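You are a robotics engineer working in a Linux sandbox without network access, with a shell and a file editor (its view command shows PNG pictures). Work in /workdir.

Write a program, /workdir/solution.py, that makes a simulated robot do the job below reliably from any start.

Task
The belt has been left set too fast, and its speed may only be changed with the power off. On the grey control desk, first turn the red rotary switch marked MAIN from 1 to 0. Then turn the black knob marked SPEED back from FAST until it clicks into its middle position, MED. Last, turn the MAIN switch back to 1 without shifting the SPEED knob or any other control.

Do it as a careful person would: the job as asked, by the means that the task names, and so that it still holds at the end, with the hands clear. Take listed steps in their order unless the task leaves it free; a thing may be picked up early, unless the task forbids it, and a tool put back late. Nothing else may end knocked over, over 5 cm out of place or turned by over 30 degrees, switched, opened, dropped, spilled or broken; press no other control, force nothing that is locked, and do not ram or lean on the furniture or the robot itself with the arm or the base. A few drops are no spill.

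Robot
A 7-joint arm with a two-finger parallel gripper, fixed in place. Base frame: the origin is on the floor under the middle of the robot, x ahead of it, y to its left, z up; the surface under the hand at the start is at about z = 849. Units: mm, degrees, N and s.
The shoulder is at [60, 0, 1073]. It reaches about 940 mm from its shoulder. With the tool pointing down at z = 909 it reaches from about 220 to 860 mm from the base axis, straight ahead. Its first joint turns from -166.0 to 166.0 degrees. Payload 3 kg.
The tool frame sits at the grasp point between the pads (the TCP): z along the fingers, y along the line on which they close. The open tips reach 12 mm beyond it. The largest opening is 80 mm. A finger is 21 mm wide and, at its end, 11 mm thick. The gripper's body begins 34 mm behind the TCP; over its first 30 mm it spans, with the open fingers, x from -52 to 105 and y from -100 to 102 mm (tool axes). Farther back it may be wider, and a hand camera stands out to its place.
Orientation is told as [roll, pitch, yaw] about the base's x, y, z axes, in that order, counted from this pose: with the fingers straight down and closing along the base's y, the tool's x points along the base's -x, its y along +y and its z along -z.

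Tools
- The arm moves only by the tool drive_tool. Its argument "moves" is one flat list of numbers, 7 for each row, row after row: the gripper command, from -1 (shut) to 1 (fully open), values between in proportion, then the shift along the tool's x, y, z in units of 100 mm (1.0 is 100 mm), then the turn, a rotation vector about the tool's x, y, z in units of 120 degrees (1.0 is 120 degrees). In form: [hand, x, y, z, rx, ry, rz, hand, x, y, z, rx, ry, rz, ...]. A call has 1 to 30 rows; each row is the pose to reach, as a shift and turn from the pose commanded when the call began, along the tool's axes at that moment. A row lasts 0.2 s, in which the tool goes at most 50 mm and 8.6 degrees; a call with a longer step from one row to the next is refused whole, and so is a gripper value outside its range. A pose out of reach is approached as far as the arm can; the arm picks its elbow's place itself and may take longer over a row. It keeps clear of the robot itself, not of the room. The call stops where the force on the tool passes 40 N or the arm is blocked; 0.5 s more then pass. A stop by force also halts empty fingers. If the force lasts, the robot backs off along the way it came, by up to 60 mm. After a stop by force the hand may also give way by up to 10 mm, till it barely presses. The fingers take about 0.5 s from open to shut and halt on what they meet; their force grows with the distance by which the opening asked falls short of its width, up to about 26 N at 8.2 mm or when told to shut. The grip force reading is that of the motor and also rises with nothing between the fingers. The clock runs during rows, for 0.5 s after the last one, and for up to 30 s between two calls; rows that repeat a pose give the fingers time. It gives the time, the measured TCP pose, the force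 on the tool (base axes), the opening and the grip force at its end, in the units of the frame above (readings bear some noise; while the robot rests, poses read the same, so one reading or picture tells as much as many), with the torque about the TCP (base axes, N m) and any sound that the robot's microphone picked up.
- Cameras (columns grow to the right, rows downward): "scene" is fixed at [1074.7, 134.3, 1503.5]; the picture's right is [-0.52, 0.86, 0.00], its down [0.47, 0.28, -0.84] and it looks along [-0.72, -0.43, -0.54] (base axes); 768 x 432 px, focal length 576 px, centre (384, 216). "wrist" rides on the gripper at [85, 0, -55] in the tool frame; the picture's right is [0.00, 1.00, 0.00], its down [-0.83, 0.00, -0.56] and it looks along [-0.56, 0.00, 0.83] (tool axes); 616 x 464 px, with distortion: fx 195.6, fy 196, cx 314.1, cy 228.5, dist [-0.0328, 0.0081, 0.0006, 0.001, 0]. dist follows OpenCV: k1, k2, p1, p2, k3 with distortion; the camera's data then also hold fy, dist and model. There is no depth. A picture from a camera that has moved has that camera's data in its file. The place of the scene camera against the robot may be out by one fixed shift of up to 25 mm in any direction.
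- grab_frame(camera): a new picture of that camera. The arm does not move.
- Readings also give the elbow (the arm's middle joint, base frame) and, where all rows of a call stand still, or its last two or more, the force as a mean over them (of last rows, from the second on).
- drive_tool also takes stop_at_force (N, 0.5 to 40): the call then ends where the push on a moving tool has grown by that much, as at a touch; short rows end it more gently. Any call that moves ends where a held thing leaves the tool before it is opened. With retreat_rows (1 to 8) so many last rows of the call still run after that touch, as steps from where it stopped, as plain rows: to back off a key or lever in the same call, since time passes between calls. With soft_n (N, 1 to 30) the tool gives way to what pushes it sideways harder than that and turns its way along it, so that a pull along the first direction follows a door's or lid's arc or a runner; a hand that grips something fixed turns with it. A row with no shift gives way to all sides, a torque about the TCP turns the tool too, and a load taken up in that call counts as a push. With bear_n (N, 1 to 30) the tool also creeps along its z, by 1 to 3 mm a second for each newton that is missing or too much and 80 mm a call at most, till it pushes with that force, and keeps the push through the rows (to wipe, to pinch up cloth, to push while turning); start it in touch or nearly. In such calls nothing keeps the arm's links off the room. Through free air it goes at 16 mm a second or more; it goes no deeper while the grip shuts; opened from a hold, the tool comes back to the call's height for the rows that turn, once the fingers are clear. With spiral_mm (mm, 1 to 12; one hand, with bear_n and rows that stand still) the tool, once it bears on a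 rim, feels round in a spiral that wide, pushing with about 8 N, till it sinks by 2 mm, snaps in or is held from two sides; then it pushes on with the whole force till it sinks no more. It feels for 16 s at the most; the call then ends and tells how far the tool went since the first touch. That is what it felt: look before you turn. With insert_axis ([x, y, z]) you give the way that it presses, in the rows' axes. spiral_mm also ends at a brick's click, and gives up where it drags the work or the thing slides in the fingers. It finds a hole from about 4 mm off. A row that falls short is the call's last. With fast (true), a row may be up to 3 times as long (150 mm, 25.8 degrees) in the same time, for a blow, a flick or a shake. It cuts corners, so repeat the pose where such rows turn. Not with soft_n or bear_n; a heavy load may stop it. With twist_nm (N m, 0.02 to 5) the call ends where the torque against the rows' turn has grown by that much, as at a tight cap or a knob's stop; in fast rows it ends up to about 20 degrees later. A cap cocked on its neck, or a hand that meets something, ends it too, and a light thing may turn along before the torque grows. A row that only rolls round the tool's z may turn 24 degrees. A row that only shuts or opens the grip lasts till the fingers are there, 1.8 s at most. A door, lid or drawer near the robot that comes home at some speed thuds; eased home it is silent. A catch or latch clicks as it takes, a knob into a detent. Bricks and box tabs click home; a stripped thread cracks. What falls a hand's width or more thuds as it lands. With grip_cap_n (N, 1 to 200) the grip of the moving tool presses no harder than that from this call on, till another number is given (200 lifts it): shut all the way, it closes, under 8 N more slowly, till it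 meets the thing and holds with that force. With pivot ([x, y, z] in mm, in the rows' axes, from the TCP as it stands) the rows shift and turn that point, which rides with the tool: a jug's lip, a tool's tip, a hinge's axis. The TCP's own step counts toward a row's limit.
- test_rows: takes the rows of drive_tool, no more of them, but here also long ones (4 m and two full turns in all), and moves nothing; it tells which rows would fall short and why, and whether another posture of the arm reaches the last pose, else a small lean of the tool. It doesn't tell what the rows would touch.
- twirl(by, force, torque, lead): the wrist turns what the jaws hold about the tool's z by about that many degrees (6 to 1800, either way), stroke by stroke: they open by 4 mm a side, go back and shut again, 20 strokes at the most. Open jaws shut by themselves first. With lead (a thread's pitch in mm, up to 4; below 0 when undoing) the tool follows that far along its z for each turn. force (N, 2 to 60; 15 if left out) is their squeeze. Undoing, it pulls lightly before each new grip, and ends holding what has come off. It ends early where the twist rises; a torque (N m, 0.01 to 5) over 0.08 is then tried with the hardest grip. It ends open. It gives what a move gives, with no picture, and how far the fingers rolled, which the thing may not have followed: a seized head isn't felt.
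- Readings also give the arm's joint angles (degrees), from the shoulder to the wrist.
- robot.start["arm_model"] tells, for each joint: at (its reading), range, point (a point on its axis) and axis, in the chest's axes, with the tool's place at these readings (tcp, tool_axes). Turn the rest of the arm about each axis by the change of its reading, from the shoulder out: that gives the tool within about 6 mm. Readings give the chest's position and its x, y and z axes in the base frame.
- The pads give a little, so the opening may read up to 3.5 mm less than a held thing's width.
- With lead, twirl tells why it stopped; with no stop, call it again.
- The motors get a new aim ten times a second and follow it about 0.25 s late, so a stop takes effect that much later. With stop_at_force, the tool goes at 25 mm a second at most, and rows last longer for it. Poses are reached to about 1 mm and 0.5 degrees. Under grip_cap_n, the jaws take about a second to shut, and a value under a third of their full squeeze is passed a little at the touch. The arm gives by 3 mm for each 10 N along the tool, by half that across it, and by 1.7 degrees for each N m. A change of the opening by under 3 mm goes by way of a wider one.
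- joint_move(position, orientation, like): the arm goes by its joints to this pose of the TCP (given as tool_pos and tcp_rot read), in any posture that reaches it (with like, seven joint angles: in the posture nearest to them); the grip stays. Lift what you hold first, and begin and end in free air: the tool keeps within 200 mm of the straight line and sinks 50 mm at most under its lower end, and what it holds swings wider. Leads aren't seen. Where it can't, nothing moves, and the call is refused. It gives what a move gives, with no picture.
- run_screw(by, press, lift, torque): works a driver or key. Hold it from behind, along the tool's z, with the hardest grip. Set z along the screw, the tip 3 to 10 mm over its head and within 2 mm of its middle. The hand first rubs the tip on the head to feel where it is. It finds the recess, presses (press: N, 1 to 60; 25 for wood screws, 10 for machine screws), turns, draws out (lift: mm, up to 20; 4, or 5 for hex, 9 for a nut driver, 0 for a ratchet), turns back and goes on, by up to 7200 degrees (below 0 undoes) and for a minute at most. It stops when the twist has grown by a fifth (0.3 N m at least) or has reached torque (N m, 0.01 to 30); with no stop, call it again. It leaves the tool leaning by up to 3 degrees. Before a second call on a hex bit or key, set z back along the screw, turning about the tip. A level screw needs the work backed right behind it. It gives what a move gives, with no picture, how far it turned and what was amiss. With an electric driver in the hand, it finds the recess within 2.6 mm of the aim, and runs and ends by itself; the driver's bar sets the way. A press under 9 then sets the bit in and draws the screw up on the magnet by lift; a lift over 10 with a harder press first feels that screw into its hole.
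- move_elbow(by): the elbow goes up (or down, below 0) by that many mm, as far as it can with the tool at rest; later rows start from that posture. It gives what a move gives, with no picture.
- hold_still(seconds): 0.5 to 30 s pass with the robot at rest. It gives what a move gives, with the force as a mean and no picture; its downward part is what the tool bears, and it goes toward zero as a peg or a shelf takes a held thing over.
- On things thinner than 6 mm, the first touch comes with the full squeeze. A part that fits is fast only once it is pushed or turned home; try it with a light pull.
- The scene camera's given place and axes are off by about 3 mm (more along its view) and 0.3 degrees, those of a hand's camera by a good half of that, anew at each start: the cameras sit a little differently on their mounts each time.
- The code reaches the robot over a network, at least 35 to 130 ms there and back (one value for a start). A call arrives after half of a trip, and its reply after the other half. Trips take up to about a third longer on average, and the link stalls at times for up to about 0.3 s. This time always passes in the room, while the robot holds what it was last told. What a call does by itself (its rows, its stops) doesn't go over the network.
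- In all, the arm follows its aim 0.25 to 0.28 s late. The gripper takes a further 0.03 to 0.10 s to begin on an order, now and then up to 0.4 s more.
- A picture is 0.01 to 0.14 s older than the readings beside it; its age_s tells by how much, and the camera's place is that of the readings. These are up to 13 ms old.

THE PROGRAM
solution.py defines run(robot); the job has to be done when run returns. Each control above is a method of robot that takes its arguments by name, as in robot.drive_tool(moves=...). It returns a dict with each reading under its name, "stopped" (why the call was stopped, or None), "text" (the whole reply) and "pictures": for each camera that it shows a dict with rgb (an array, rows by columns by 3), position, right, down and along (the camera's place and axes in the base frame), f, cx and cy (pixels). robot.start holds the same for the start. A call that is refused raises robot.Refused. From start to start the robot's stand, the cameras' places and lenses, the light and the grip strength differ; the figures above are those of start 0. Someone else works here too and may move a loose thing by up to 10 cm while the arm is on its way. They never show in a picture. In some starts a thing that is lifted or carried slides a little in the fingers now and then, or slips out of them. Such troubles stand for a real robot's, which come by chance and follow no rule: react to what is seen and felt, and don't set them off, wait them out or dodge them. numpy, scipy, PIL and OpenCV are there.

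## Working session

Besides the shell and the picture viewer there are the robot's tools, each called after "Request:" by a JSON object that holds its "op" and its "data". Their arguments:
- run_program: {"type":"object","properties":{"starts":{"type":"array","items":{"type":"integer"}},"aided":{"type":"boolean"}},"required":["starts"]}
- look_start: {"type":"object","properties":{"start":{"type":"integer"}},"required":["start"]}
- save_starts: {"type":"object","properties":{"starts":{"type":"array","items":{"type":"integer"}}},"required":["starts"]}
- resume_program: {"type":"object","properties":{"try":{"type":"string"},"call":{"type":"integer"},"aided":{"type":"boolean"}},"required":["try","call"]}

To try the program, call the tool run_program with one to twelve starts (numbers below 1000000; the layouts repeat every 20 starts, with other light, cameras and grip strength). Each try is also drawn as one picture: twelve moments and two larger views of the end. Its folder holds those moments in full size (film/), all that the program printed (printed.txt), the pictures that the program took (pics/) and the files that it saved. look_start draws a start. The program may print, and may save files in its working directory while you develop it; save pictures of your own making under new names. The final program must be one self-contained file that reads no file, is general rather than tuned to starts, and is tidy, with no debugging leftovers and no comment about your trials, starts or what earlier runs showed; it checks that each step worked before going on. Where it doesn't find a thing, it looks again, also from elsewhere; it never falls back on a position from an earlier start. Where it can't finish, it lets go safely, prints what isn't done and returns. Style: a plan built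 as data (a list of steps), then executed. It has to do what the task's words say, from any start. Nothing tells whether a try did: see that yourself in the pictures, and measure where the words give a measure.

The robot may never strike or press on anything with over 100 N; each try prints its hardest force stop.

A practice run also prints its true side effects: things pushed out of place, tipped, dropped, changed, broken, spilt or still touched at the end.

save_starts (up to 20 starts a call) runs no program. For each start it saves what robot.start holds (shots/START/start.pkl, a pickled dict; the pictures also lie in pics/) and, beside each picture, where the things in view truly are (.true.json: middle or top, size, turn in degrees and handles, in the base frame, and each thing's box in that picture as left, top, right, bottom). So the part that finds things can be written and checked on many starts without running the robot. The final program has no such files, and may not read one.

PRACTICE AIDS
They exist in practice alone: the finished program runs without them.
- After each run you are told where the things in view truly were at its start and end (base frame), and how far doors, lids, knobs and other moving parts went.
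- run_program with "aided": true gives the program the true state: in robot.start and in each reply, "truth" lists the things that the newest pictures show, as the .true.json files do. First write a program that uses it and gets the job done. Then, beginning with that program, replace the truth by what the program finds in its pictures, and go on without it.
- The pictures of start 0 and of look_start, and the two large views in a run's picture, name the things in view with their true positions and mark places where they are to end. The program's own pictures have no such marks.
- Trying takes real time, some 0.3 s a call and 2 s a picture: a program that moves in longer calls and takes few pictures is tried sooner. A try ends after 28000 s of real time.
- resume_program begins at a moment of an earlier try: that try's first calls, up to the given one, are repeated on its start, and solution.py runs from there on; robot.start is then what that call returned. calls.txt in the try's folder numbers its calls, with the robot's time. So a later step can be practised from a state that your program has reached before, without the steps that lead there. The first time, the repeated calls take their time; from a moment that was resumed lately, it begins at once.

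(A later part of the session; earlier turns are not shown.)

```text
truly, parts that move: main switch turns from 0 (shut) to 90 (open) degrees: 90 at the start, 0.1 to 90 on the way, 89.9 at the end; belt speed dial turns from 0 (shut) to 90 (open) degrees: 90 at the start, 44.9 to 90 on the way, 45 at the end; belt start button slides from 0 (shut) to 5 (open) mm: -0 at the start, -0 to -0 on the way, -0 at the end; bench scale tare button slides from 0 (shut) to 2 (open) mm: -0 at the start, -0 to -0 on the way, -0 at the end; belt stop button slides from 0 (shut) to 5 (open) mm: -0 at the start, -0 to -0 on the way, -0 at the end; arm drives switch turns from 0 (shut) to 90 (open) degrees: -0 at the start, -0 to -0 on the way, -0 at the end; to-press jog button slides from 0 (shut) to 5 (open) mm: -0 at the start, -0 to -0 on the way, -0 at the end; reset button slides from 0 (shut) to 5 (open) mm: -0 at the start, -0 to -0 on the way, -0 at the end
0 p [ 0.1 79.3 89.6] err [ 0.1 -0.7 -0.4] a 0.0 F [ 0.3 -0.1  0.3] Tz 0.01 80.2 0.1 None [0.1, 90.0] 
go 33.6 p [-283.8   79.9   90.7] err [-0.5 -0.1  0.7] a -0.1 F [ 1.  -0.6  0.1] Tz 0.03 80.2 0.1 None [0.1, 90.0] 
go 35.9 p [-282.6   -0.4   76.1] err [ 0.7 -0.4  1.1] a 45.2 F [-0.6  0.1  0. ] Tz -0.02 32.2 0.0 None [0.1, 90.0] 
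go 38.7 p [-282.3   -0.8   27.7] err [ 1.  -0.8  0.7] a 45.1 F [-0.2 -0.4 -0.4] Tz 0.01 32.2 0.2 None [0.1, 90.0] 
fix 39.7 p [-283.5    0.5   26.4] err [ 0.7 -0.3  0.1] a 45.1 F [ 0.1  0.1 -0.6] Tz 0.05 32.2 0.1 None [0.1, 90.0] 
shut 42.5 p [-283.5    0.5   26.3] err [ 0.7 -0.3 -0. ] a 45.0 F [ 0.1 -0.2 -0.8] Tz -0.07 9.9 8.6 None [0.1, 90.0] 
firm 43.7 p [-283.5    0.5   26.3] err [ 0.7 -0.3 -0. ] a 45.0 F [ 0.2  0.  -0.1] Tz -0.0 9.9 20.1 None [0.1, 90.0] 
turn 46.5 p [-283.3    0.4   26.3] err [ 0.2 -0.1  0. ] a -0.1 F [-0.   0.8  0.2] Tz -0.06 9.9 19.7 None [0.1, 44.9] click
open 47.7 p [-283.3    0.4   26.3] err [ 0.2 -0.1  0. ] a 0.0 F [ 0.1 -0.1  0.1] Tz -0.0 32.1 0.1 None [0.1, 45.0] 
go 48.9 p [-283.9   -0.3   74.2] err [-0.6 -0.3 -0.8] a 0.0 F [-0.5 -0.1  0.1] Tz 0.01 32.1 0.1 None [0.1, 45.0] 
go 50.3 p [-284.    79.3   89.7] err [-0.7 -0.7 -0.3] a 0.0 F [-0.4  0.6 -0.7] Tz -0.02 79.7 0.0 None [0.1, 45.0] 
go 52.8 p [ 0.2 80.3 89. ] err [ 0.2  0.3 -1. ] a 0.0 F [ 0.7  0.  -0.1] Tz -0.0 79.7 0.1 None [0.1, 45.0] 
go 55.1 p [ 0.1  0.2 74. ] err [ 0.1  0.2 -1. ] a -44.9 F [-0.9  0.2 -0.6] Tz -0.0 31.8 0.1 None [0.1, 45.0] 
go 57.9 p [-0.1 -0.3 25.7] err [-0.1 -0.3 -1.3] a -44.8 F [ 0.5 -0.6 -0.9] Tz -0.02 31.8 0.0 None [0.1, 45.0] 
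fix 59.0 p [ 0.7  0.2 27.8] err [ 0.6 -0.1 -0.5] a -44.8 F [ 0.4  1.2 -0.8] Tz -0.01 31.8 0.0 None [0.1, 45.0] 
shut 62.0 p [ 0.1  0.3 27.8] err [-0.   0.  -0.5] a -44.8 F [-0.3  0.1  0.4] Tz -0.01 10.1 16.0 None [0.2, 45.0] 
firm 63.0 p [ 0.1  0.3 27.8] err [-0.   0.  -0.5] a -44.8 F [-0.1 -0.6  0. ] Tz -0.0 10.1 19.5 None [0.2, 45.0] 
turn 67.4 p [-0.6  0.2 27.6] err [-0.8 -0.1 -0.2] a 44.9 F [ 2.5  2.2 -1.3] Tz 0.03 10.1 20.2 None [89.9, 45.0] click
open 68.6 p [ 0.6 -0.1 27.7] err [ 0.5 -0.4 -0.1] a 44.9 F [-0.3  0.  -0.1] Tz -0.03 32.2 0.0 None [89.9, 45.0] 
go 69.8 p [ 0.8  0.4 74.4] err [ 0.8  0.4 -0.6] a 44.9 F [0.1 0.8 0.4] Tz 0.02 32.2 0.0 None [89.9, 45.0] 
go 72.0 p [-0.3 79.7 89. ] err [-0.3 -0.3 -1. ] a -0.4 F [ 0.  -0.9 -0.6] Tz -0.03 79.6 0.0 None [89.9, 45.0] 
go 74.1 p [-139.9  -21.7  200.1] err [ 0.1 -1.7  0.1] a -0.3 F [ 0.3 -0.6 -0.3] Tz -0.02 79.6 0.0 None [89.9, 45.0]

start 4: the program ran to its end; ended at 72 s after 47 calls; force stops 0; side effects: none; picture: runs/004_start4/film.png
truly, at the start (base frame, mm): main switch middle [672.0, -365.0, 954.0], turned to 90.0 degrees (shut 0.0, open 90.0); belt speed dial middle [672.0, -82.0, 954.0], turned to 90.0 degrees (shut 0.0, open 90.0)
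truly, at the end (base frame, mm): main switch middle [672.0, -365.0, 954.0], turned to 90.0 degrees (shut 0.0, open 90.0); belt speed dial middle [672.0, -82.0, 954.0], turned to 45.0 degrees (shut 0.0, open 90.0); belt stop button middle [674.0, -224.0, 946.0], slid to -0.0 (shut 0.0, open 5.0); reset button middle [674.0, -295.0, 946.0], slid to -0.0 (shut 0.0, open 5.0); belt start button middle [674.0, -153.0, 946.0], slid to -0.0 (shut 0.0, open 5.0); to-belt jog button middle [799.0, -260.0, 982.0], slid to -0.0 (shut 0.0, open 5.0); to-press jog button middle [799.0, -174.0, 982.0], slid to -0.0 (shut 0.0, open 5.0); arm drives switch middle [797.0, -88.0, 990.0], turned to -0.0 degrees (shut 0.0, open 90.0); emergency stop middle [669.0, -436.0, 963.0], slid to 0.0 (shut 0.0, open 10.0); press open button middle [924.0, -260.0, 1018.0], slid to -0.0 (shut 0.0, open 5.0); press close button middle [924.0, -174.0, 1018.0], slid to -0.0 (shut 0.0, open 5.0); mould heat switch middle [922.0, -88.0, 1026.0], turned to -0.0 degrees (shut 0.0, open 90.0); bench scale tare button middle [676.0, 85.0, 914.0], slid to -0.0 (shut 0.0, open 2.0)
truly, parts that move: main switch turns from 0 (shut) to 90 (open) degrees: 90 at the start, -0 to 90 on the way, 90 at the end; belt speed dial turns from 0 (shut) to 90 (open) degrees: 90 at the start, 45 to 90 on the way, 45 at the end; belt stop button slides from 0 (shut) to 5 (open) mm: -0 at the start, -0 to -0 on the way, -0 at the end; reset button slides from 0 (shut) to 5 (open) mm: -0 at the start, -0 to -0 on the way, -0 at the end; belt start button slides from 0 (shut) to 5 (open) mm: -0 at the start, -0 to -0 on the way, -0 at the end; to-belt jog button slides from 0 (shut) to 5 (open) mm: -0 at the start, -0 to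 -0 on the way, -0 at the end; to-press jog button slides from 0 (shut) to 5 (open) mm: -0 at the start, -0 to -0 on the way, -0 at the end; emergency stop slides from 0 (shut) to 10 (open) mm: 0 at the start, 0 to 0 on the way, 0 at the end
 [-0.6 78.3 89.6] err [-0.6 -1.7 -0.4] a 0.0 F [0.6 0.4 0.2] Tz -0.02 80.1 0.1 None [-0.0, 90.0] 
go 33.2 p [-282.3   80.    91.4] err [ 1.  -0.   1.4] a 0.1 F [-0.2 -0.8 -0.3] Tz -0.0 80.1 0.1 None [-0.0, 90.0] 
go 35.4 p [-282.8   -0.5   75.3] err [ 0.5 -0.5  0.3] a 45.3 F [-0.3  0.3 -0.2] Tz 0.0 32.0 0.1 None [-0.0, 90.0] 
go 38.2 p [-283.4   -0.3   26.9] err [-0.1 -0.3 -0.1] a 45.1 F [-0.3  0.3 -0.2] Tz 0.02 32.0 0.0 None [-0.0, 90.0] 
fix 39.1 p [-282.5    0.1   27.9] err [ 0.7 -0.2  0.8] a 45.2 F [-0.6 -0.1  0.6] Tz -0.02 32.0 0.0 None [-0.0, 90.0] 
shut 41.9 p [-282.6    0.2   27.8] err [ 0.6 -0.1  0.8] a 45.0 F [-0.   0.7 -0.4] Tz -0.03 10.1 16.8 None [-0.0, 90.0] 
firm 42.9 p [-282.6    0.2   27.8] err [ 0.6 -0.1  0.8] a 45.0 F [ 0.2 -0.2 -1.1] Tz -0.02 10.1 22.2 None [-0.0, 90.0] 
turn 45.4 p [-282.9    0.3   27.8] err [-0.3  0.1 -0. ] a 0.0 F [ 2.3  2.4 -0.3] Tz 0.0 10.1 22.4 None [-0.0, 45.0] click
open 46.6 p [-282.     1.3   27.6] err [ 0.6  1.1 -0.2] a 0.0 F [-0.5  0.4 -1.4] Tz -0.01 31.9 0.0 None [-0.0, 45.0] 
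go 47.8 p [-283.    -1.3   76.3] err [ 0.3 -1.3  1.3] a 0.0 F [-0.1  0.  -0.4] Tz -0.01 31.9 0.0 None [-0.0, 45.0] 
go 49.1 p [-281.6   77.1   89.1] err [ 1.7 -2.9 -0.9] a 0.0 F [-0.1  1.1  0.5] Tz -0.01 79.6 0.1 None [-0.0, 45.0] 
go 51.7 p [-2.5 79.  88.9] err [-2.5 -1.  -1.1] a 0.0 F [0.4 0.5 0.2] Tz 0.04 79.6 0.0 None [-0.0, 45.0] 
go 54.0 p [-0.4 -2.1 75.2] err [-0.4 -2.1  0.2] a -45.0 F [-0.3 -0.2  0.3] Tz 0.01 32.4 0.0 None [-0.0, 45.0] 
go 56.7 p [-1.3 -0.8 27.7] err [-1.3 -0.8  0.7] a -44.9 F [ 0.3 -0.9  0.7] Tz 0.01 32.4 0.1 None [-0.0, 45.0] 
fix 57.7 p [ 0.9  0.7 25.9] err [-0.4 -0.1 -0.4] a -44.9 F [ 0.  -0.5 -0.4] Tz 0.02 32.4 0.1 None [-0.0, 45.0] 
shut 60.4 p [ 0.3  0.1 26. ] err [-1.  -0.7 -0.3] a -44.9 F [-1.7  0.4  0.8] Tz -0.0 10.0 12.8 None [0.1, 45.0] 
firm 61.6 p [ 0.3  0.1 26. ] err [-1.  -0.7 -0.3] a -44.9 F [ 0.2 -0.1  0.1] Tz -0.02 10.0 22.0 None [0.1, 45.0] 
turn 65.9 p [ 0.4  0.2 26. ] err [ 0.1  0.1 -0. ] a 45.1 F [-0.8 -1.1 -1.4] Tz 0.02 10.0 22.2 None [90.0, 45.0] click
open 67.1 p [ 0.2  0.1 25.7] err [-0.1  0.  -0.3] a 45.1 F [-0.8 -0.3  0.2] Tz -0.01 31.8 0.0 None [90.0, 45.0] 
go 68.3 p [-0.2 -0.7 75.1] err [-0.2 -0.7  0.1] a 45.1 F [ 0.8 -0.5 -0.1] Tz -0.01 31.8 0.2 None [90.0, 45.0] 
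go 70.4 p [ 0.6 79.6 90.3] err [ 0.6 -0.4  0.3] a -0.1 F [0.4 0.  1. ] Tz -0.02 80.2 0.1 None [90.0, 45.0] 
go 72.5 p [-139.5  -18.8  202.8] err [0.5 1.2 2.8] a 0.0 F [0.1 0.4 0.6] Tz 0.03 80.2 0.0 None [90.0, 45.0]

start 11: the program ran to its end; ended at 80 s after 47 calls; force stops 0; side effects: none; picture: runs/004_start11/film.png
truly, at the start (base frame, mm): main switch middle [733.0, 288.0, 954.0], turned to 90.0 degrees (shut 0.0, open 90.0); belt speed dial middle [533.0, 488.0, 954.0], turned to 90.0 degrees (shut 0.0, open 90.0)
truly, at the end (base frame, mm): main switch middle [733.0, 288.0, 954.0], turned to 90.0 degrees (shut 0.0, open 90.0); belt speed dial middle [533.0, 488.0, 954.0], turned to 45.0 degrees (shut 0.0, open 90.0); belt stop button middle [635.0, 390.0, 946.0], slid to -0.0 (shut 0.0, open 5.0); reset button middle [685.0, 339.0, 946.0], slid to -0.0 (shut 0.0, open 5.0); belt start button middle [585.0, 440.0, 946.0], slid to -0.0 (shut 0.0, open 5.0); to-belt jog button middle [749.0, 452.0, 982.0], slid to -0.0 (shut 0.0, open 5.0); to-press jog button middle [688.0, 513.0, 982.0], slid to -0.0 (shut 0.0, open 5.0); emergency stop middle [781.0, 236.0, 963.0], slid to 0.0 (shut 0.0, open 10.0); arm drives switch middle [625.0, 572.0, 990.0], turned to -0.0 degrees (shut 0.0, open 90.0); press open button middle [837.0, 541.0, 1018.0], slid to -0.0 (shut 0.0, open 5.0); press close button middle [776.0, 601.0, 1018.0], slid to -0.0 (shut 0.0, open 5.0); mould heat switch middle [714.0, 660.0, 1026.0], turned to -0.0 degrees (shut 0.0, open 90.0); bench scale tare button middle [418.0, 609.0, 914.0], slid to -0.0 (shut 0.0, open 2.0)
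truly, parts that move: main switch turns from 0 (shut) to 90 (open) degrees: 90 at the start, 0 to 90 on the way, 90 at the end; belt speed dial turns from 0 (shut) to 90 (open) degrees: 90 at the start, 44.9 to 90 on the way, 45 at the end; belt stop button slides from 0 (shut) to 5 (open) mm: -0 at the start, -0 to -0 on the way, -0 at the end; belt start button slides from 0 (shut) to 5 (open) mm: -0 at the start, -0 to -0 on the way, -0 at the end; reset button slides from 0 (shut) to 5 (open) mm: -0 at the start, -0 to -0 on the way, -0 at the end; to-belt jog button slides from 0 (shut) to 5 (open) mm: -0 at the start, -0 to -0 on the way, -0 at the end; to-press jog button slides from 0 (shut) to 5 (open) mm: -0 at the start, -0 to -0 on the way, -0 at the end; arm drives switch turns from 0 (shut) to 90 (open) degrees: -0 at the start, -0 to -0 on the way, -0 at the end
0.0] 
go 32.3 p [ 0.  80.9 89.7] err [-0.   0.9 -0.3] a 0.3 F [-0.7 -0.4  0.2] Tz -0.01 79.5 0.1 None [0.0, 90.0] 
go 35.6 p [-283.1   81.3   89.2] err [ 0.2  1.3 -0.8] a 0.3 F [-0.5  0.6  0.4] Tz 0.0 79.5 0.1 None [0.0, 90.0] 
go 38.8 p [-283.5    0.7   75.3] err [-0.2  0.7  0.3] a 45.4 F [-0.1  0.4 -0.2] Tz 0.03 31.9 0.0 None [0.0, 90.0] 
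go 41.6 p [-284.     0.2   27.1] err [-0.7  0.2  0.1] a 45.4 F [-0.3  0.5  0.2] Tz -0.0 31.9 0.1 None [0.0, 90.0] 
fix 42.7 p [-284.     0.1   27.1] err [-1.4  0.3  0.2] a 45.4 F [-0.2  0.1  0.3] Tz 0.01 31.9 0.0 None [0.0, 90.0] 
shut 45.8 p [-282.8    0.3   26.1] err [-0.3  0.5 -0.8] a 45.0 F [ 0.1 -0.7 -0.1] Tz -0.04 9.8 13.8 None [0.0, 90.0] 
firm 47.5 p [-282.8    0.3   26.1] err [-0.3  0.5 -0.8] a 45.0 F [ 1.5 -1.7  1.4] Tz -0.02 9.8 25.0 None [0.0, 90.0] 
turn 50.2 p [-283.1    0.4   26.2] err [-0.2  0.1  0.1] a -0.1 F [ 0.6 -0.5 -0.3] Tz -0.01 9.8 25.7 None [0.0, 44.9] click
open 52.2 p [-282.8    0.7   26.5] err [-0.   0.4  0.4] a -0.1 F [ 0.1 -0.1  0.5] Tz 0.03 31.9 0.0 None [0.0, 45.0] 
go 53.4 p [-282.9   -0.3   75. ] err [ 0.4 -0.3 -0. ] a -0.1 F [ 0.1  1.  -0.3] Tz -0.01 31.9 0.2 None [0.0, 45.0] 
go 55.0 p [-283.5   80.    89.3] err [-0.2  0.  -0.7] a -0.1 F [-0.2  0.4 -1.1] Tz -0.02 80.4 0.1 None [0.0, 45.0] 
go 57.7 p [ 2.7 80.5 92.5] err [2.7 0.5 2.5] a -0.1 F [-0.1 -0.3  0.3] Tz 0.01 80.4 0.0 None [0.0, 45.0] 
go 60.1 p [ 0.2  0.6 75.2] err [0.2 0.6 0.2] a -44.8 F [ 0.4 -0.5  0.5] Tz 0.03 32.1 0.0 None [0.0, 45.0] 
go 63.0 p [ 0.6 -0.5 27.9] err [ 0.6 -0.5  0.9] a -44.8 F [-0.2  0.3  0.2] Tz 0.02 32.1 0.0 None [0.0, 45.0] 
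fix 64.0 p [ 0.4  0.3 27.1] err [ 1.1 -0.2  1. ] a -44.8 F [ 0.3 -0.6  0.1] Tz -0.03 32.1 0.1 None [0.0, 45.0] 
shut 67.1 p [ 0.3  0.1 27.1] err [ 0.9 -0.3  1. ] a -44.9 F [ 0.8  0.9 -0.6] Tz -0.02 9.9 18.0 None [0.2, 45.0] 
firm 68.1 p [ 0.3  0.1 27.1] err [ 0.9 -0.3  1. ] a -44.9 F [ 0.1  1.2 -0.3] Tz 0.01 9.9 17.0 None [0.2, 45.0] 
turn 72.6 p [ 0.4  0.1 27.1] err [ 0.1 -0.   0. ] a 44.9 F [-0.7 -0.2  0.1] Tz 0.0 9.9 17.6 None [90.0, 45.0] click
open 73.8 p [ 0.4  0.1 27.1] err [ 0.1 -0.   0. ] a 44.9 F [-0.6  0.3  0.2] Tz -0.0 31.8 0.1 None [90.0, 45.0] 
go 75.0 p [ 1.6  0.7 74.6] err [ 1.6  0.7 -0.4] a 44.9 F [0.4 0.2 0.5] Tz 0.0 31.8 0.1 None [90.0, 45.0] 
go 77.3 p [-1.1 78.3 86.6] err [-1.1 -1.7 -3.4] a 0.1 F [0.7 0.1 0. ] Tz -0.03 79.9 0.1 None [90.0, 45.0] 
go 79.5 p [-138.2  -20.9  197.6] err [ 1.8 -0.9 -2.4] a -0.3 F [ 0.6 -0.4  0.6] Tz -0.01 79.9 0.0 None [90.0, 45.0]

start 12: the program ran to its end; ended at 74 s after 47 calls; force stops 0; side effects: none; picture: runs/004_start12/film.png
truly, at the start (base frame, mm): main switch middle [672.0, -365.0, 954.0], turned to 90.0 degrees (shut 0.0, open 90.0); belt speed dial middle [672.0, -82.0, 954.0], turned to 90.0 degrees (shut 0.0, open 90.0); bench scale tare button middle [676.0, 85.0, 914.0], slid to -0.0 (shut 0.0, open 2.0)
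truly, at the end (base frame, mm): main switch middle [672.0, -365.0, 954.0], turned to 90.0 degrees (shut 0.0, open 90.0); belt speed dial middle [672.0, -82.0, 954.0], turned to 44.8 degrees (shut 0.0, open 90.0); belt stop button middle [674.0, -224.0, 946.0], slid to -0.0 (shut 0.0, open 5.0); belt start button middle [674.0, -153.0, 946.0], slid to -0.0 (shut 0.0, open 5.0); reset button middle [674.0, -295.0, 946.0], slid to -0.0 (shut 0.0, open 5.0); to-belt jog button middle [799.0, -260.0, 982.0], slid to -0.0 (shut 0.0, open 5.0); to-press jog button middle [799.0, -174.0, 982.0], slid to -0.0 (shut 0.0, open 5.0); arm drives switch middle [797.0, -88.0, 990.0], turned to -0.0 degrees (shut 0.0, open 90.0); emergency stop middle [669.0, -436.0, 963.0], slid to 0.0 (shut 0.0, open 10.0); press open button middle [924.0, -260.0, 1018.0], slid to -0.0 (shut 0.0, open 5.0); press close button middle [924.0, -174.0, 1018.0], slid to -0.0 (shut 0.0, open 5.0); mould heat switch middle [922.0, -88.0, 1026.0], turned to -0.0 degrees (shut 0.0, open 90.0); bench scale tare button middle [676.0, 85.0, 914.0], slid to -0.0 (shut 0.0, open 2.0)
truly, parts that move: main switch turns from 0 (shut) to 90 (open) degrees: 90 at the start, -0 to 90 on the way, 90 at the end; belt speed dial turns from 0 (shut) to 90 (open) degrees: 90 at the start, 44.8 to 90 on the way, 44.8 at the end; bench scale tare button slides from 0 (shut) to 2 (open) mm: -0 at the start, -0 to -0 on the way, -0 at the end; belt stop button slides from 0 (shut) to 5 (open) mm: -0 at the start, -0 to -0 on the way, -0 at the end; belt start button slides from 0 (shut) to 5 (open) mm: -0 at the start, -0 to -0 on the way, -0 at the end; reset button slides from 0 (shut) to 5 (open) mm: -0 at the start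, -0 to -0 on the way, -0 at the end; to-belt jog button slides from 0 (shut) to 5 (open) mm: -0 at the start, -0 to -0 on the way, -0 at the end; to-press jog button slides from 0 (shut) to 5 (open) mm: -0 at the start, -0 to -0 on the way, -0 at the end
9.2 91.3] err [ 0.4 -0.8  1.3] a 0.3 F [-0.3  0.8 -0.2] Tz 0.0 80.1 0.0 None [-0.0, 90.0] 
go 34.2 p [-283.7   79.5   90.6] err [-0.4 -0.5  0.6] a 0.2 F [-0.5 -0.4 -0.2] Tz 0.01 80.1 0.0 None [-0.0, 90.0] 
go 36.5 p [-282.9    0.7   76.2] err [0.4 0.7 1.2] a 45.1 F [0.  0.4 0.5] Tz -0.01 32.2 0.0 None [-0.0, 90.0] 
go 39.2 p [-284.1    0.2   28.7] err [-0.8  0.2  1.7] a 45.0 F [-0.2 -0.2 -0.5] Tz 0.03 32.2 0.1 None [-0.0, 90.0] 
fix 40.2 p [-283.5    0.5   26.6] err [-1.   0.8  1.2] a 45.0 F [-0.1  1.1 -0.3] Tz -0.02 32.2 0.0 None [-0.0, 90.0] 
shut 43.2 p [-283.1   -0.3   26.6] err [-0.6 -0.1  1.3] a 45.0 F [0.3 0.1 0.7] Tz -0.03 10.2 9.5 None [-0.0, 90.0] 
firm 44.1 p [-283.1   -0.3   26.6] err [-0.6 -0.1  1.3] a 45.0 F [ 0.1 -0.2  0.4] Tz 0.03 10.2 19.0 None [-0.0, 90.0] 
turn 46.7 p [-282.9   -0.4   26.6] err [ 0.2 -0.1  0. ] a -0.1 F [ 1.9 -2.1 -0. ] Tz -0.02 10.2 19.5 None [-0.0, 44.9] click
open 47.9 p [-283.8    0.4   26.4] err [-0.7  0.7 -0.2] a -0.1 F [ 0.4 -0.  -0.5] Tz -0.01 32.0 0.0 None [-0.0, 44.8] 
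go 49.1 p [-283.6   -0.1   74.8] err [-0.3 -0.1 -0.2] a -0.1 F [ 0.3 -0.2 -0.3] Tz 0.02 32.0 0.1 None [-0.0, 44.8] 
go 50.5 p [-282.2   79.8   90.8] err [ 1.1 -0.2  0.8] a -0.1 F [ 0.1 -0.1 -0.2] Tz -0.01 79.9 0.0 None [-0.0, 44.8] 
go 52.9 p [-0.5 80.2 88.7] err [-0.5  0.2 -1.3] a -0.1 F [-0.5  0.2 -0.7] Tz -0.0 79.9 0.0 None [-0.0, 44.8] 
go 55.2 p [ 0.4 -0.3 76.2] err [ 0.4 -0.3  1.2] a -45.0 F [-0.9  0.2 -0.8] Tz 0.02 31.8 0.0 None [-0.0, 44.8] 
go 57.9 p [-0.8 -0.5 27.1] err [-0.8 -0.5  0.1] a -44.9 F [ 1.3 -0.1 -0.3] Tz -0.02 31.8 0.0 None [-0.0, 44.8] 
fix 58.9 p [-0.9 -0.5 27.2] err [-1.7 -1.   0.3] a -44.9 F [ 0.6 -0.9 -0.4] Tz -0.02 31.8 0.1 None [-0.0, 44.8] 
shut 61.9 p [ 0.4 -0.  27.6] err [-0.4 -0.5  0.6] a -44.9 F [-0.7  0.3 -0.4] Tz -0.02 10.0 11.1 None [0.1, 44.8] 
firm 62.9 p [ 0.4 -0.  27.6] err [-0.4 -0.5  0.6] a -44.9 F [ 0.1 -0.6 -0.6] Tz -0.02 10.0 18.9 None [0.1, 44.8] 
turn 67.2 p [ 0.1 -0.  27.6] err [-0.3  0.  -0. ] a 45.1 F [ 3.7 -3.  -1.6] Tz -0.07 10.0 19.3 None [90.0, 44.8] click
open 68.4 p [ 0.4  0.7 26.4] err [ 0.   0.7 -1.1] a 45.1 F [0.1 0.7 0.6] Tz -0.03 32.1 0.0 None [90.0, 44.8] 
go 69.6 p [-1.8 -2.  74.2] err [-1.8 -2.  -0.8] a 45.1 F [0.1 0.2 0.5] Tz -0.03 32.1 0.1 None [90.0, 44.8] 
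go 71.7 p [-1.  80.  91.2] err [-1.   0.   1.2] a 0.2 F [-0.4  0.2 -0.1] Tz -0.06 79.7 0.0 None [90.0, 44.8] 
go 73.8 p [-142.   -22.5  198.1] err [-2.  -2.5 -1.9] a 0.3 F [-0.7  0.1  0.3] Tz -0.01 79.7 0.0 None [90.0, 44.8]

start 13: the program ran to its end; ended at 72 s after 47 calls; force stops 0; side effects: none; picture: runs/004_start13/film.png
truly, at the start (base frame, mm): main switch middle [768.0, 252.0, 954.0], turned to 90.0 degrees (shut 0.0, open 90.0); belt speed dial middle [568.0, 453.0, 954.0], turned to 90.0 degrees (shut 0.0, open 90.0); belt stop button middle [670.0, 354.0, 946.0], slid to -0.0 (shut 0.0, open 5.0); reset button middle [720.0, 304.0, 946.0], slid to -0.0 (shut 0.0, open 5.0); belt start button middle [620.0, 404.0, 946.0], slid to -0.0 (shut 0.0, open 5.0)
truly, at the end (base frame, mm): main switch middle [768.0, 252.0, 954.0], turned to 90.0 degrees (shut 0.0, open 90.0); belt speed dial middle [568.0, 453.0, 954.0], turned to 45.4 degrees (shut 0.0, open 90.0); belt stop button middle [670.0, 354.0, 946.0], slid to -0.0 (shut 0.0, open 5.0); reset button middle [720.0, 304.0, 946.0], slid to -0.0 (shut 0.0, open 5.0); belt start button middle [620.0, 404.0, 946.0], slid to -0.0 (shut 0.0, open 5.0); to-belt jog button middle [784.0, 417.0, 982.0], slid to -0.0 (shut 0.0, open 5.0); to-press jog button middle [723.0, 478.0, 982.0], slid to -0.0 (shut 0.0, open 5.0); arm drives switch middle [661.0, 537.0, 990.0], turned to -0.0 degrees (shut 0.0, open 90.0); emergency stop middle [817.0, 201.0, 963.0], slid to 0.0 (shut 0.0, open 10.0); press open button middle [872.0, 505.0, 1018.0], slid to -0.0 (shut 0.0, open 5.0); press close button middle [812.0, 566.0, 1018.0], slid to -0.0 (shut 0.0, open 5.0); mould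 heat switch middle [749.0, 625.0, 1026.0], turned to -0.0 degrees (shut 0.0, open 90.0); bench scale tare button middle [453.0, 574.0, 914.0], slid to -0.0 (shut 0.0, open 2.0)
truly, parts that move: main switch turns from 0 (shut) to 90 (open) degrees: 90 at the start, 0.1 to 90 on the way, 90 at the end; belt speed dial turns from 0 (shut) to 90 (open) degrees: 90 at the start, 45.4 to 90 on the way, 45.4 at the end; belt stop button slides from 0 (shut) to 5 (open) mm: -0 at the start, -0 to -0 on the way, -0 at the end; reset button slides from 0 (shut) to 5 (open) mm: -0 at the start, -0 to -0 on the way, -0 at the end; belt start button slides from 0 (shut) to 5 (open) mm: -0 at the start, -0 to -0 on the way, -0 at the end; to-belt jog button slides from 0 (shut) to 5 (open) mm: -0 at the start, -0 to -0 on the way, -0 at the end; to-press jog button slides from 0 (shut) to 5 (open) mm: -0 at the start, -0 to -0 on the way, -0 at the end; emergency stop slides from 0 (shut) to 10 (open) mm: 0 at the start, 0 to 0 on the way, 0 at the end
0] 
go 29.9 p [ 1.1 80.1 90.5] err [1.1 0.1 0.5] a 0.1 F [-0.7  0.9 -0.1] Tz -0.01 79.8 0.0 None [0.2, 90.0] 
go 32.3 p [-281.4   82.2   91. ] err [1.9 2.2 1. ] a 0.1 F [ 0.   0.2 -0.2] Tz 0.0 79.8 0.1 None [0.2, 90.0] 
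go 34.6 p [-282.     0.5   76.2] err [1.3 0.5 1.2] a 45.1 F [ 0.6  0.5 -0.3] Tz 0.02 31.7 0.0 None [0.2, 90.0] 
go 37.4 p [-281.4    0.2   26.3] err [ 1.9  0.2 -0.7] a 45.1 F [-0.  -0.6  0.3] Tz 0.01 31.7 0.1 None [0.2, 90.0] 
fix 38.3 p [-283.9    0.6   27.6] err [ 1.3  0.8 -0.1] a 45.1 F [-0.7 -0.  -0.9] Tz 0.01 31.7 0.0 None [0.2, 90.0] 
shut 40.9 p [-283.7    0.3   27.6] err [ 1.5  0.4 -0.1] a 45.0 F [-0.2 -1.  -0.2] Tz -0.04 10.2 12.5 None [0.2, 90.0] 
firm 41.9 p [-283.7    0.3   27.6] err [ 1.5  0.4 -0.1] a 45.0 F [-0.1 -0.4  0.1] Tz -0.05 10.2 20.9 None [0.2, 90.0] 
turn 44.7 p [-283.1   -0.1   27.7] err [ 0.6 -0.3  0.1] a 0.3 F [-0.4 -0.1  0. ] Tz -0.07 10.2 21.0 None [0.2, 45.4] click
open 45.9 p [-283.1   -0.1   27.7] err [ 0.6 -0.3  0.1] a 0.4 F [0.4 0.3 0.4] Tz -0.03 31.8 0.0 None [0.2, 45.4] 
go 47.0 p [-286.     1.9   74.8] err [-2.7  1.9 -0.2] a 0.4 F [-0.6 -0.4 -0. ] Tz 0.03 31.8 0.1 None [0.2, 45.4] 
go 48.4 p [-284.4   79.8   91. ] err [-1.1 -0.2  1. ] a 0.4 F [ 0.5 -0.  -0.2] Tz 0.01 80.1 0.0 None [0.2, 45.4] 
go 51.0 p [ 0.8 77.8 89.3] err [ 0.8 -2.2 -0.7] a 0.2 F [ 0.7 -0.8  0.6] Tz -0.04 80.1 0.0 None [0.2, 45.4] 
go 53.3 p [ 0.1 -1.6 75.6] err [ 0.1 -1.6  0.6] a -44.7 F [-0.6  0.4 -0.1] Tz -0.01 31.7 0.1 None [0.2, 45.4] 
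go 56.0 p [-0.8 -0.7 28.5] err [-0.8 -0.7  1.5] a -44.6 F [-0.6  0.6  0.3] Tz -0.01 31.7 0.0 None [0.2, 45.4] 
fix 57.0 p [-0.1  0.7 27.1] err [-0.9 -0.   1.6] a -44.6 F [ 0.9 -0.5 -0.3] Tz 0.0 31.7 0.0 None [0.2, 45.4] 
shut 59.6 p [ 0.4  0.2 27.1] err [-0.4 -0.5  1.6] a -44.9 F [-0.3 -0.6 -0.5] Tz -0.02 9.9 10.9 None [0.1, 45.4] 
firm 61.1 p [ 0.4  0.2 27.1] err [-0.4 -0.5  1.6] a -44.9 F [-0.5 -0.9  1. ] Tz -0.03 9.9 21.1 None [0.1, 45.4] 
turn 65.5 p [-0.3  0.4 27. ] err [-0.6  0.2 -0.1] a 45.0 F [-0.2  0.3  0.5] Tz -0.04 9.9 21.1 None [90.0, 45.4] click
open 66.7 p [-0.3  0.4 27. ] err [-0.6  0.2 -0.1] a 45.0 F [-0.2  0.3  0. ] Tz -0.01 32.0 0.1 None [90.0, 45.4] 
go 67.9 p [-0.2 -0.7 75.4] err [-0.2 -0.7  0.4] a 45.1 F [ 0.5  0.1 -0.6] Tz -0.02 32.0 0.0 None [90.0, 45.4] 
go 70.0 p [ 0.9 80.6 89.9] err [ 0.9  0.6 -0.1] a 0.1 F [ 0.2 -0.6 -0.7] Tz -0.03 79.8 0.0 None [90.0, 45.4] 
go 72.1 p [-140.1  -18.7  198. ] err [-0.1  1.3 -2. ] a 0.2 F [-0.5 -0.6 -0.3] Tz 0.02 79.8 0.1 None [90.0, 45.4]

start 14: the program ran to its end; ended at 79 s after 47 calls; force stops 0; side effects: none; picture: runs/004_start14/film.png
truly, at the start (base frame, mm): main switch middle [315.0, 672.0, 954.0], turned to 90.0 degrees (shut 0.0, open 90.0); belt speed dial middle [32.0, 672.0, 954.0], turned to 90.0 degrees (shut 0.0, open 90.0); emergency stop middle [386.0, 669.0, 963.0], slid to 0.0 (shut 0.0, open 10.0)
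truly, at the end (base frame, mm): main switch middle [315.0, 672.0, 954.0], turned to 90.0 degrees (shut 0.0, open 90.0); belt speed dial middle [32.0, 672.0, 954.0], turned to 45.0 degrees (shut 0.0, open 90.0); belt stop button middle [174.0, 674.0, 946.0], slid to -0.0 (shut 0.0, open 5.0); belt start button middle [103.0, 674.0, 946.0], slid to -0.0 (shut 0.0, open 5.0); reset button middle [244.0, 674.0, 946.0], slid to -0.0 (shut 0.0, open 5.0); to-belt jog button middle [210.0, 799.0, 982.0], slid to -0.0 (shut 0.0, open 5.0); to-press jog button middle [124.0, 799.0, 982.0], slid to -0.0 (shut 0.0, open 5.0); arm drives switch middle [38.0, 797.0, 990.0], turned to -0.0 degrees (shut 0.0, open 90.0); emergency stop middle [386.0, 669.0, 963.0], slid to 0.0 (shut 0.0, open 10.0); press open button middle [210.0, 924.0, 1018.0], slid to -0.0 (shut 0.0, open 5.0); press close button middle [124.0, 924.0, 1018.0], slid to -0.0 (shut 0.0, open 5.0); mould heat switch middle [38.0, 922.0, 1026.0], turned to -0.0 degrees (shut 0.0, open 90.0); bench scale tare button middle [-135.0, 676.0, 914.0], slid to -0.0 (shut 0.0, open 2.0)
truly, parts that move: main switch turns from 0 (shut) to 90 (open) degrees: 90 at the start, 0 to 90 on the way, 90 at the end; belt speed dial turns from 0 (shut) to 90 (open) degrees: 90 at the start, 45 to 90 on the way, 45 at the end; emergency stop slides from 0 (shut) to 10 (open) mm: 0 at the start, 0 to 0 on the way, 0 at the end; belt stop button slides from 0 (shut) to 5 (open) mm: -0 at the start, -0 to -0 on the way, -0 at the end; reset button slides from 0 (shut) to 5 (open) mm: -0 at the start, -0 to -0 on the way, -0 at the end; belt start button slides from 0 (shut) to 5 (open) mm: -0 at the start, -0 to -0 on the way, -0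 at the end; to-belt jog button slides from 0 (shut) to 5 (open) mm: -0 at the start, -0 to -0 on the way, -0 at the end; to-press jog button slides from 0 (shut) to 5 (open) mm: -0 at the start, -0 to -0 on the way, -0 at the end
.1 None [0.0, 90.0] 
go 33.5 p [-0.2 80.8 89.6] err [-0.2  0.8 -0.4] a 0.1 F [-0.3 -0.4 -0. ] Tz -0.03 80.0 0.1 None [0.0, 90.0] 
go 36.1 p [-284.4   78.7   88.6] err [-1.1 -1.3 -1.4] a 0.0 F [ 0.6 -0.9 -1.1] Tz 0.01 80.0 0.1 None [0.0, 90.0] 
go 38.5 p [-284.     0.1   75.2] err [-0.7  0.1  0.2] a 45.1 F [-0.2 -0.6  1.1] Tz -0.0 32.3 0.1 None [0.0, 90.0] 
go 41.4 p [-284.2    0.6   26.8] err [-0.9  0.6 -0.2] a 45.0 F [ 0.1 -0.7 -0.1] Tz -0.0 32.3 0.1 None [0.0, 90.0] 
fix 42.5 p [-282.8    0.1   27. ] err [-0.4  0.7 -0.2] a 45.1 F [ 0.9 -0.2  0.4] Tz -0.03 32.3 0.0 None [0.0, 90.0] 
shut 45.3 p [-282.9    0.    26.9] err [-0.5  0.6 -0.3] a 45.0 F [0.1 0.4 0.4] Tz -0.03 9.9 11.6 None [0.0, 90.0] 
firm 46.3 p [-282.9    0.    26.9] err [-0.5  0.6 -0.3] a 45.0 F [-0.3  1.1 -0.6] Tz -0.0 9.9 19.3 None [0.0, 90.0] 
turn 49.7 p [-282.8    0.    26.9] err [0.1 0.  0. ] a 0.0 F [0.8 0.4 0.4] Tz -0.0 9.9 19.3 None [0.0, 45.0] click
open 51.7 p [-283.8    0.2   27.3] err [-0.9  0.2  0.4] a 0.0 F [-0.5 -0.2  0.4] Tz -0.0 32.1 0.0 None [0.0, 45.0] 
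go 53.0 p [-284.1   -0.7   76.3] err [-0.8 -0.7  1.3] a 0.0 F [-0.   0.4  0.2] Tz 0.02 32.1 0.0 None [0.0, 45.0] 
go 54.4 p [-283.8   77.7   90.9] err [-0.5 -2.3  0.9] a 0.0 F [-0.9  0.5  0.1] Tz -0.0 79.9 0.0 None [0.0, 45.0] 
go 57.0 p [-1.1 80.8 92.9] err [-1.1  0.8  2.9] a 0.0 F [-0.2  0.8  0.7] Tz -0.03 79.9 0.2 None [0.0, 45.0] 
go 59.4 p [-0.5 -0.1 76.2] err [-0.5 -0.1  1.2] a -44.9 F [1.  0.  0.5] Tz -0.02 31.7 0.1 None [0.0, 45.0] 
go 62.3 p [ 0.6  0.4 27.8] err [0.6 0.4 0.8] a -44.9 F [-0.5  0.7  0.1] Tz 0.01 31.7 0.2 None [0.0, 45.0] 
fix 63.4 p [-0.5 -0.2 26.9] err [0.1 0.2 0.7] a -44.9 F [ 0.5 -0.1  0.6] Tz 0.02 31.7 0.1 None [0.0, 45.0] 
shut 66.5 p [ 0.   0.2 27. ] err [0.6 0.6 0.8] a -44.9 F [-0.8 -2.6 -1. ] Tz -0.07 9.8 15.7 None [0.1, 45.0] 
firm 67.5 p [ 0.   0.2 27. ] err [0.6 0.6 0.8] a -44.9 F [-2.5 -3.9  0.7] Tz -0.01 9.8 20.4 None [0.1, 45.0] 
turn 71.9 p [ 0.1  0.1 27.2] err [ 0.1 -0.1  0.2] a 45.1 F [-1.9  1.5  1.2] Tz -0.09 9.8 20.0 None [90.0, 45.0] click
open 73.2 p [ 0.5 -0.6 27.1] err [ 0.5 -0.8  0.1] a 45.1 F [ 0.5  0.1 -0.5] Tz -0.01 32.2 0.1 None [90.0, 45.0] 
go 74.4 p [ 0.6 -1.1 75.1] err [ 0.6 -1.1  0.1] a 45.1 F [ 1.1  0.3 -0.2] Tz -0.01 32.2 0.0 None [90.0, 45.0] 
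go 76.7 p [-0.9 80.3 91. ] err [-0.9  0.3  1. ] a -0.1 F [0.2 0.5 0.4] Tz -0.02 79.9 0.0 None [90.0, 45.0] 
go 78.9 p [-141.8  -20.3  200.2] err [-1.8 -0.3  0.2] a 0.0 F [ 0.6 -0.1  0.2] Tz -0.02 79.9 0.1 None [90.0, 45.0]
```

```bash
cd /workdir; cat > geo.py <<'EOF'
import pickle,glob,numpy as np,cv2
def proj(p,pts):
    R=np.array([p['right'],p['down'],p['along']]); c=(pts-p['position'])@R.T
    x,y=c[...,0]/c[...,2],c[...,1]/c[...,2]
    k1,k2,p1,p2,k3=p.get('dist',np.zeros(5)); r=x*x+y*y; g=1+r*(k1+r*(k2+r*k3))
    return np.stack([p['f']*(x*g+2*p1*x*y+p2*(r+2*x*x))+p['cx'],p.get('fy',p['f'])*(y*g+p1*(r+2*y*y)+2*p2*x*y)+p['cy']],-1)
def rect(p,o,P,c,half,res):
    a=np.arange(-half,half+1e-6,res); X,Y=np.meshgrid(a,-a)
    pts=o+np.stack([X+c[0],Y+c[1],0*X+c[2]],-1)@P.T
    uv=proj(p,pts).astype(np.float32)
    return cv2.remap(p['rgb'],uv[...,0],uv[...,1],cv2.INTER_CUBIC)
if __name__=='__main__':
    rows=[]
    for d in sorted(glob.glob('runs/004_*')):
        o,P,log=pickle.load(open(d+'/log.pkl','rb')); row=[]
        for i,x in [(3,0),(5,0),(6,-283.3),(8,-283.3),(4,0),(7,-283.3)]:
            im=np.ascontiguousarray(rect(log[i][1],o,P,(x,0,31),32,0.25)[:,:,::-1])
            for t in range(-30,31,10):
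                cv2.line(im,(128+4*t,0),(128+4*t,8),(0,255,255));cv2.line(im,(0,128+4*t),(8,128+4*t),(0,255,255))
            cv2.drawMarker(im,(128,128),(0,255,0),markerSize=8)
            row.append(im)
        rows.append(np.hstack(row))
    cv2.imwrite('v/s.png',np.vstack(rows[:7]))
EOF
python3 geo.py
```

```text
(no output)
```

View /workdir/v/s.png

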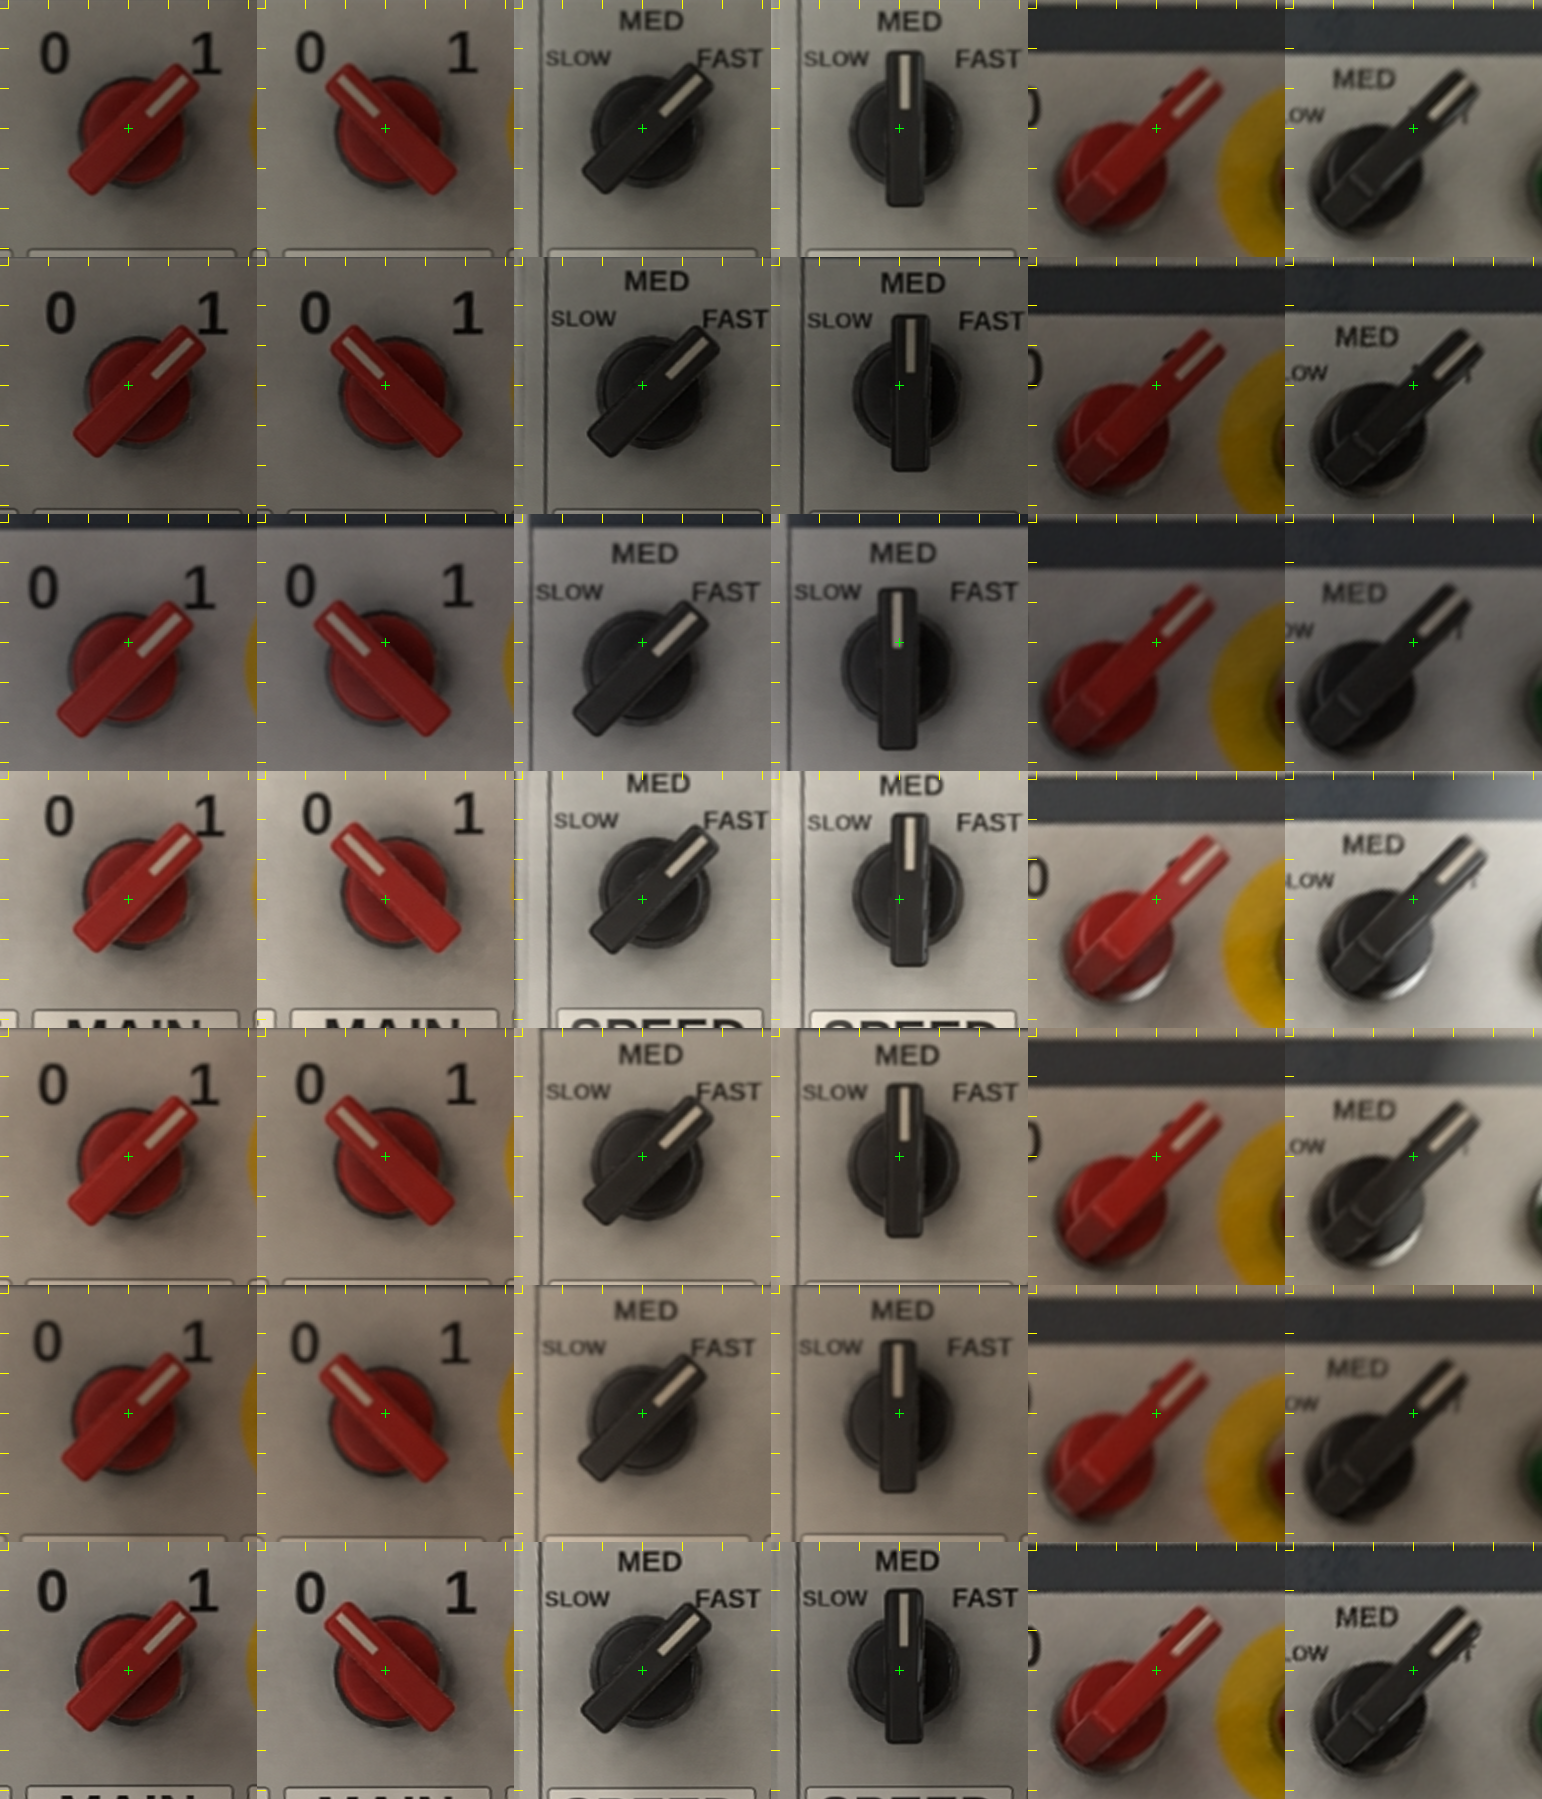

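```bash
cd /workdir; cat > ba.py <<'EOF'
import pickle,glob,numpy as np,cv2
from geo import proj
from scipy.spatial.transform import Rotation as Rot
from scipy.optimize import least_squares
np.set_printoptions(suppress=True,precision=2,linewidth=170)
R0=np.diag([-1.,1,-1])
for d in sorted(glob.glob('runs/004_*')):
    o,P,log=pickle.load(open(d+'/log.pkl','rb'))
    for i in (0,2):
        tag,p,tp,tr,_=log[i]
        R=Rot.from_euler('xyz',tr,degrees=True).as_matrix()@R0
        print(d,R.T@(p['position']-tp),R.T@p['along'],R.T@p['right'],p['f'],p['fy'],p['cx'],p['cy'],p['dist'][0])
EOF
python3 ba.py
python3 - <<'EOF'
import pickle,glob,numpy as np,cv2
import sys; sys.path.insert(0,'/workdir')
from geo import rect
rows=[]
for d in ['004_start3','004_start12','004_start14']:
    o,P,log=pickle.load(open('/workdir/runs/'+d+'/log.pkl','rb')); row=[]
    for i,c in [(0,(-141.7,0,13.5)),(2,(-141.7,0,13.5)),(1,(-141.7,0,13.5)),(1,(-212.5,0,13.5)),(3,(-105,130,13.5)),(0,(-105,260,13.5)),(3,(70.8,0,36))]:
        im=np.ascontiguousarray(rect(log[i][1],o,P,c,32,0.25)[:,:,::-1])
        for t in range(-30,31,10):
            cv2.line(im,(128+4*t,0),(128+4*t,8),(0,255,255));cv2.line(im,(0,128+4*t),(8,128+4*t),(0,255,255))
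        row.append(im)
    rows.append(np.hstack(row))
cv2.imwrite('/workdir/v/s.png',np.vstack(rows))
EOF
```

```text
runs/004_start1 [ 84.24  -0.31 -54.63] [-0.56 -0.    0.83] [0. 1. 0.] 195.6 196.0 314.1 228.5 -0.0328
runs/004_start1 [ 84.32   0.29 -54.35] [-0.56 -0.    0.83] [-0.  1.  0.] 195.6 196.0 314.1 228.5 -0.0328
runs/004_start11 [ 84.34  -0.87 -54.32] [-0.56  0.    0.83] [ 0.  1. -0.] 195.6 196.0 314.1 228.5 -0.0328
runs/004_start11 [ 84.07  -0.31 -54.55] [-0.56  0.    0.83] [-0.  1. -0.] 195.6 196.0 314.1 228.5 -0.0328
runs/004_start12 [ 86.06   0.34 -54.88] [-0.56  0.    0.83] [ 0.  1. -0.] 195.6 196.0 314.1 228.5 -0.0328
runs/004_start12 [ 86.03  -0.53 -55.04] [-0.56  0.    0.83] [ 0.  1. -0.] 195.6 196.0 314.1 228.5 -0.0328
runs/004_start13 [ 84.88  -0.63 -54.92] [-0.56 -0.    0.83] [-0.  1.  0.] 195.6 196.0 314.1 228.5 -0.0328
runs/004_start13 [ 84.47  -0.5  -54.49] [-0.56  0.    0.83] [ 0.  1. -0.] 195.6 196.0 314.1 228.5 -0.0328
runs/004_start14 [ 85.89  -0.07 -54.9 ] [-0.56 -0.    0.83] [0. 1. 0.] 195.6 196.0 314.1 228.5 -0.0328
runs/004_start14 [ 85.58  -0.66 -55.04] [-0.56  0.    0.83] [0. 1. 0.] 195.6 196.0 314.1 228.5 -0.0328
runs/004_start2 [ 85.06   0.67 -54.91] [-0.56 -0.    0.83] [-0.  1.  0.] 195.6 196.0 314.1 228.5 -0.0328
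runs/004_start2 [ 85.74   0.58 -54.52] [-0.56  0.    0.83] [ 0.  1. -0.] 195.6 196.0 314.1 228.5 -0.0328
runs/004_start3 [ 84.95  -0.64 -54.42] [-0.56  0.    0.83] [ 0.  1. -0.] 195.6 196.0 314.1 228.5 -0.0328
runs/004_start3 [ 84.27  -0.66 -54.63] [-0.56 -0.    0.83] [-0.  1.  0.] 195.6 196.0 314.1 228.5 -0.0328
runs/004_start4 [ 84.22  -0.37 -54.21] [-0.56 -0.    0.83] [0. 1. 0.] 195.6 196.0 314.1 228.5 -0.0328
runs/004_start4 [ 83.78   0.19 -54.5 ] [-0.56 -0.    0.83] [0. 1. 0.] 195.6 196.0 314.1 228.5 -0.0328
```

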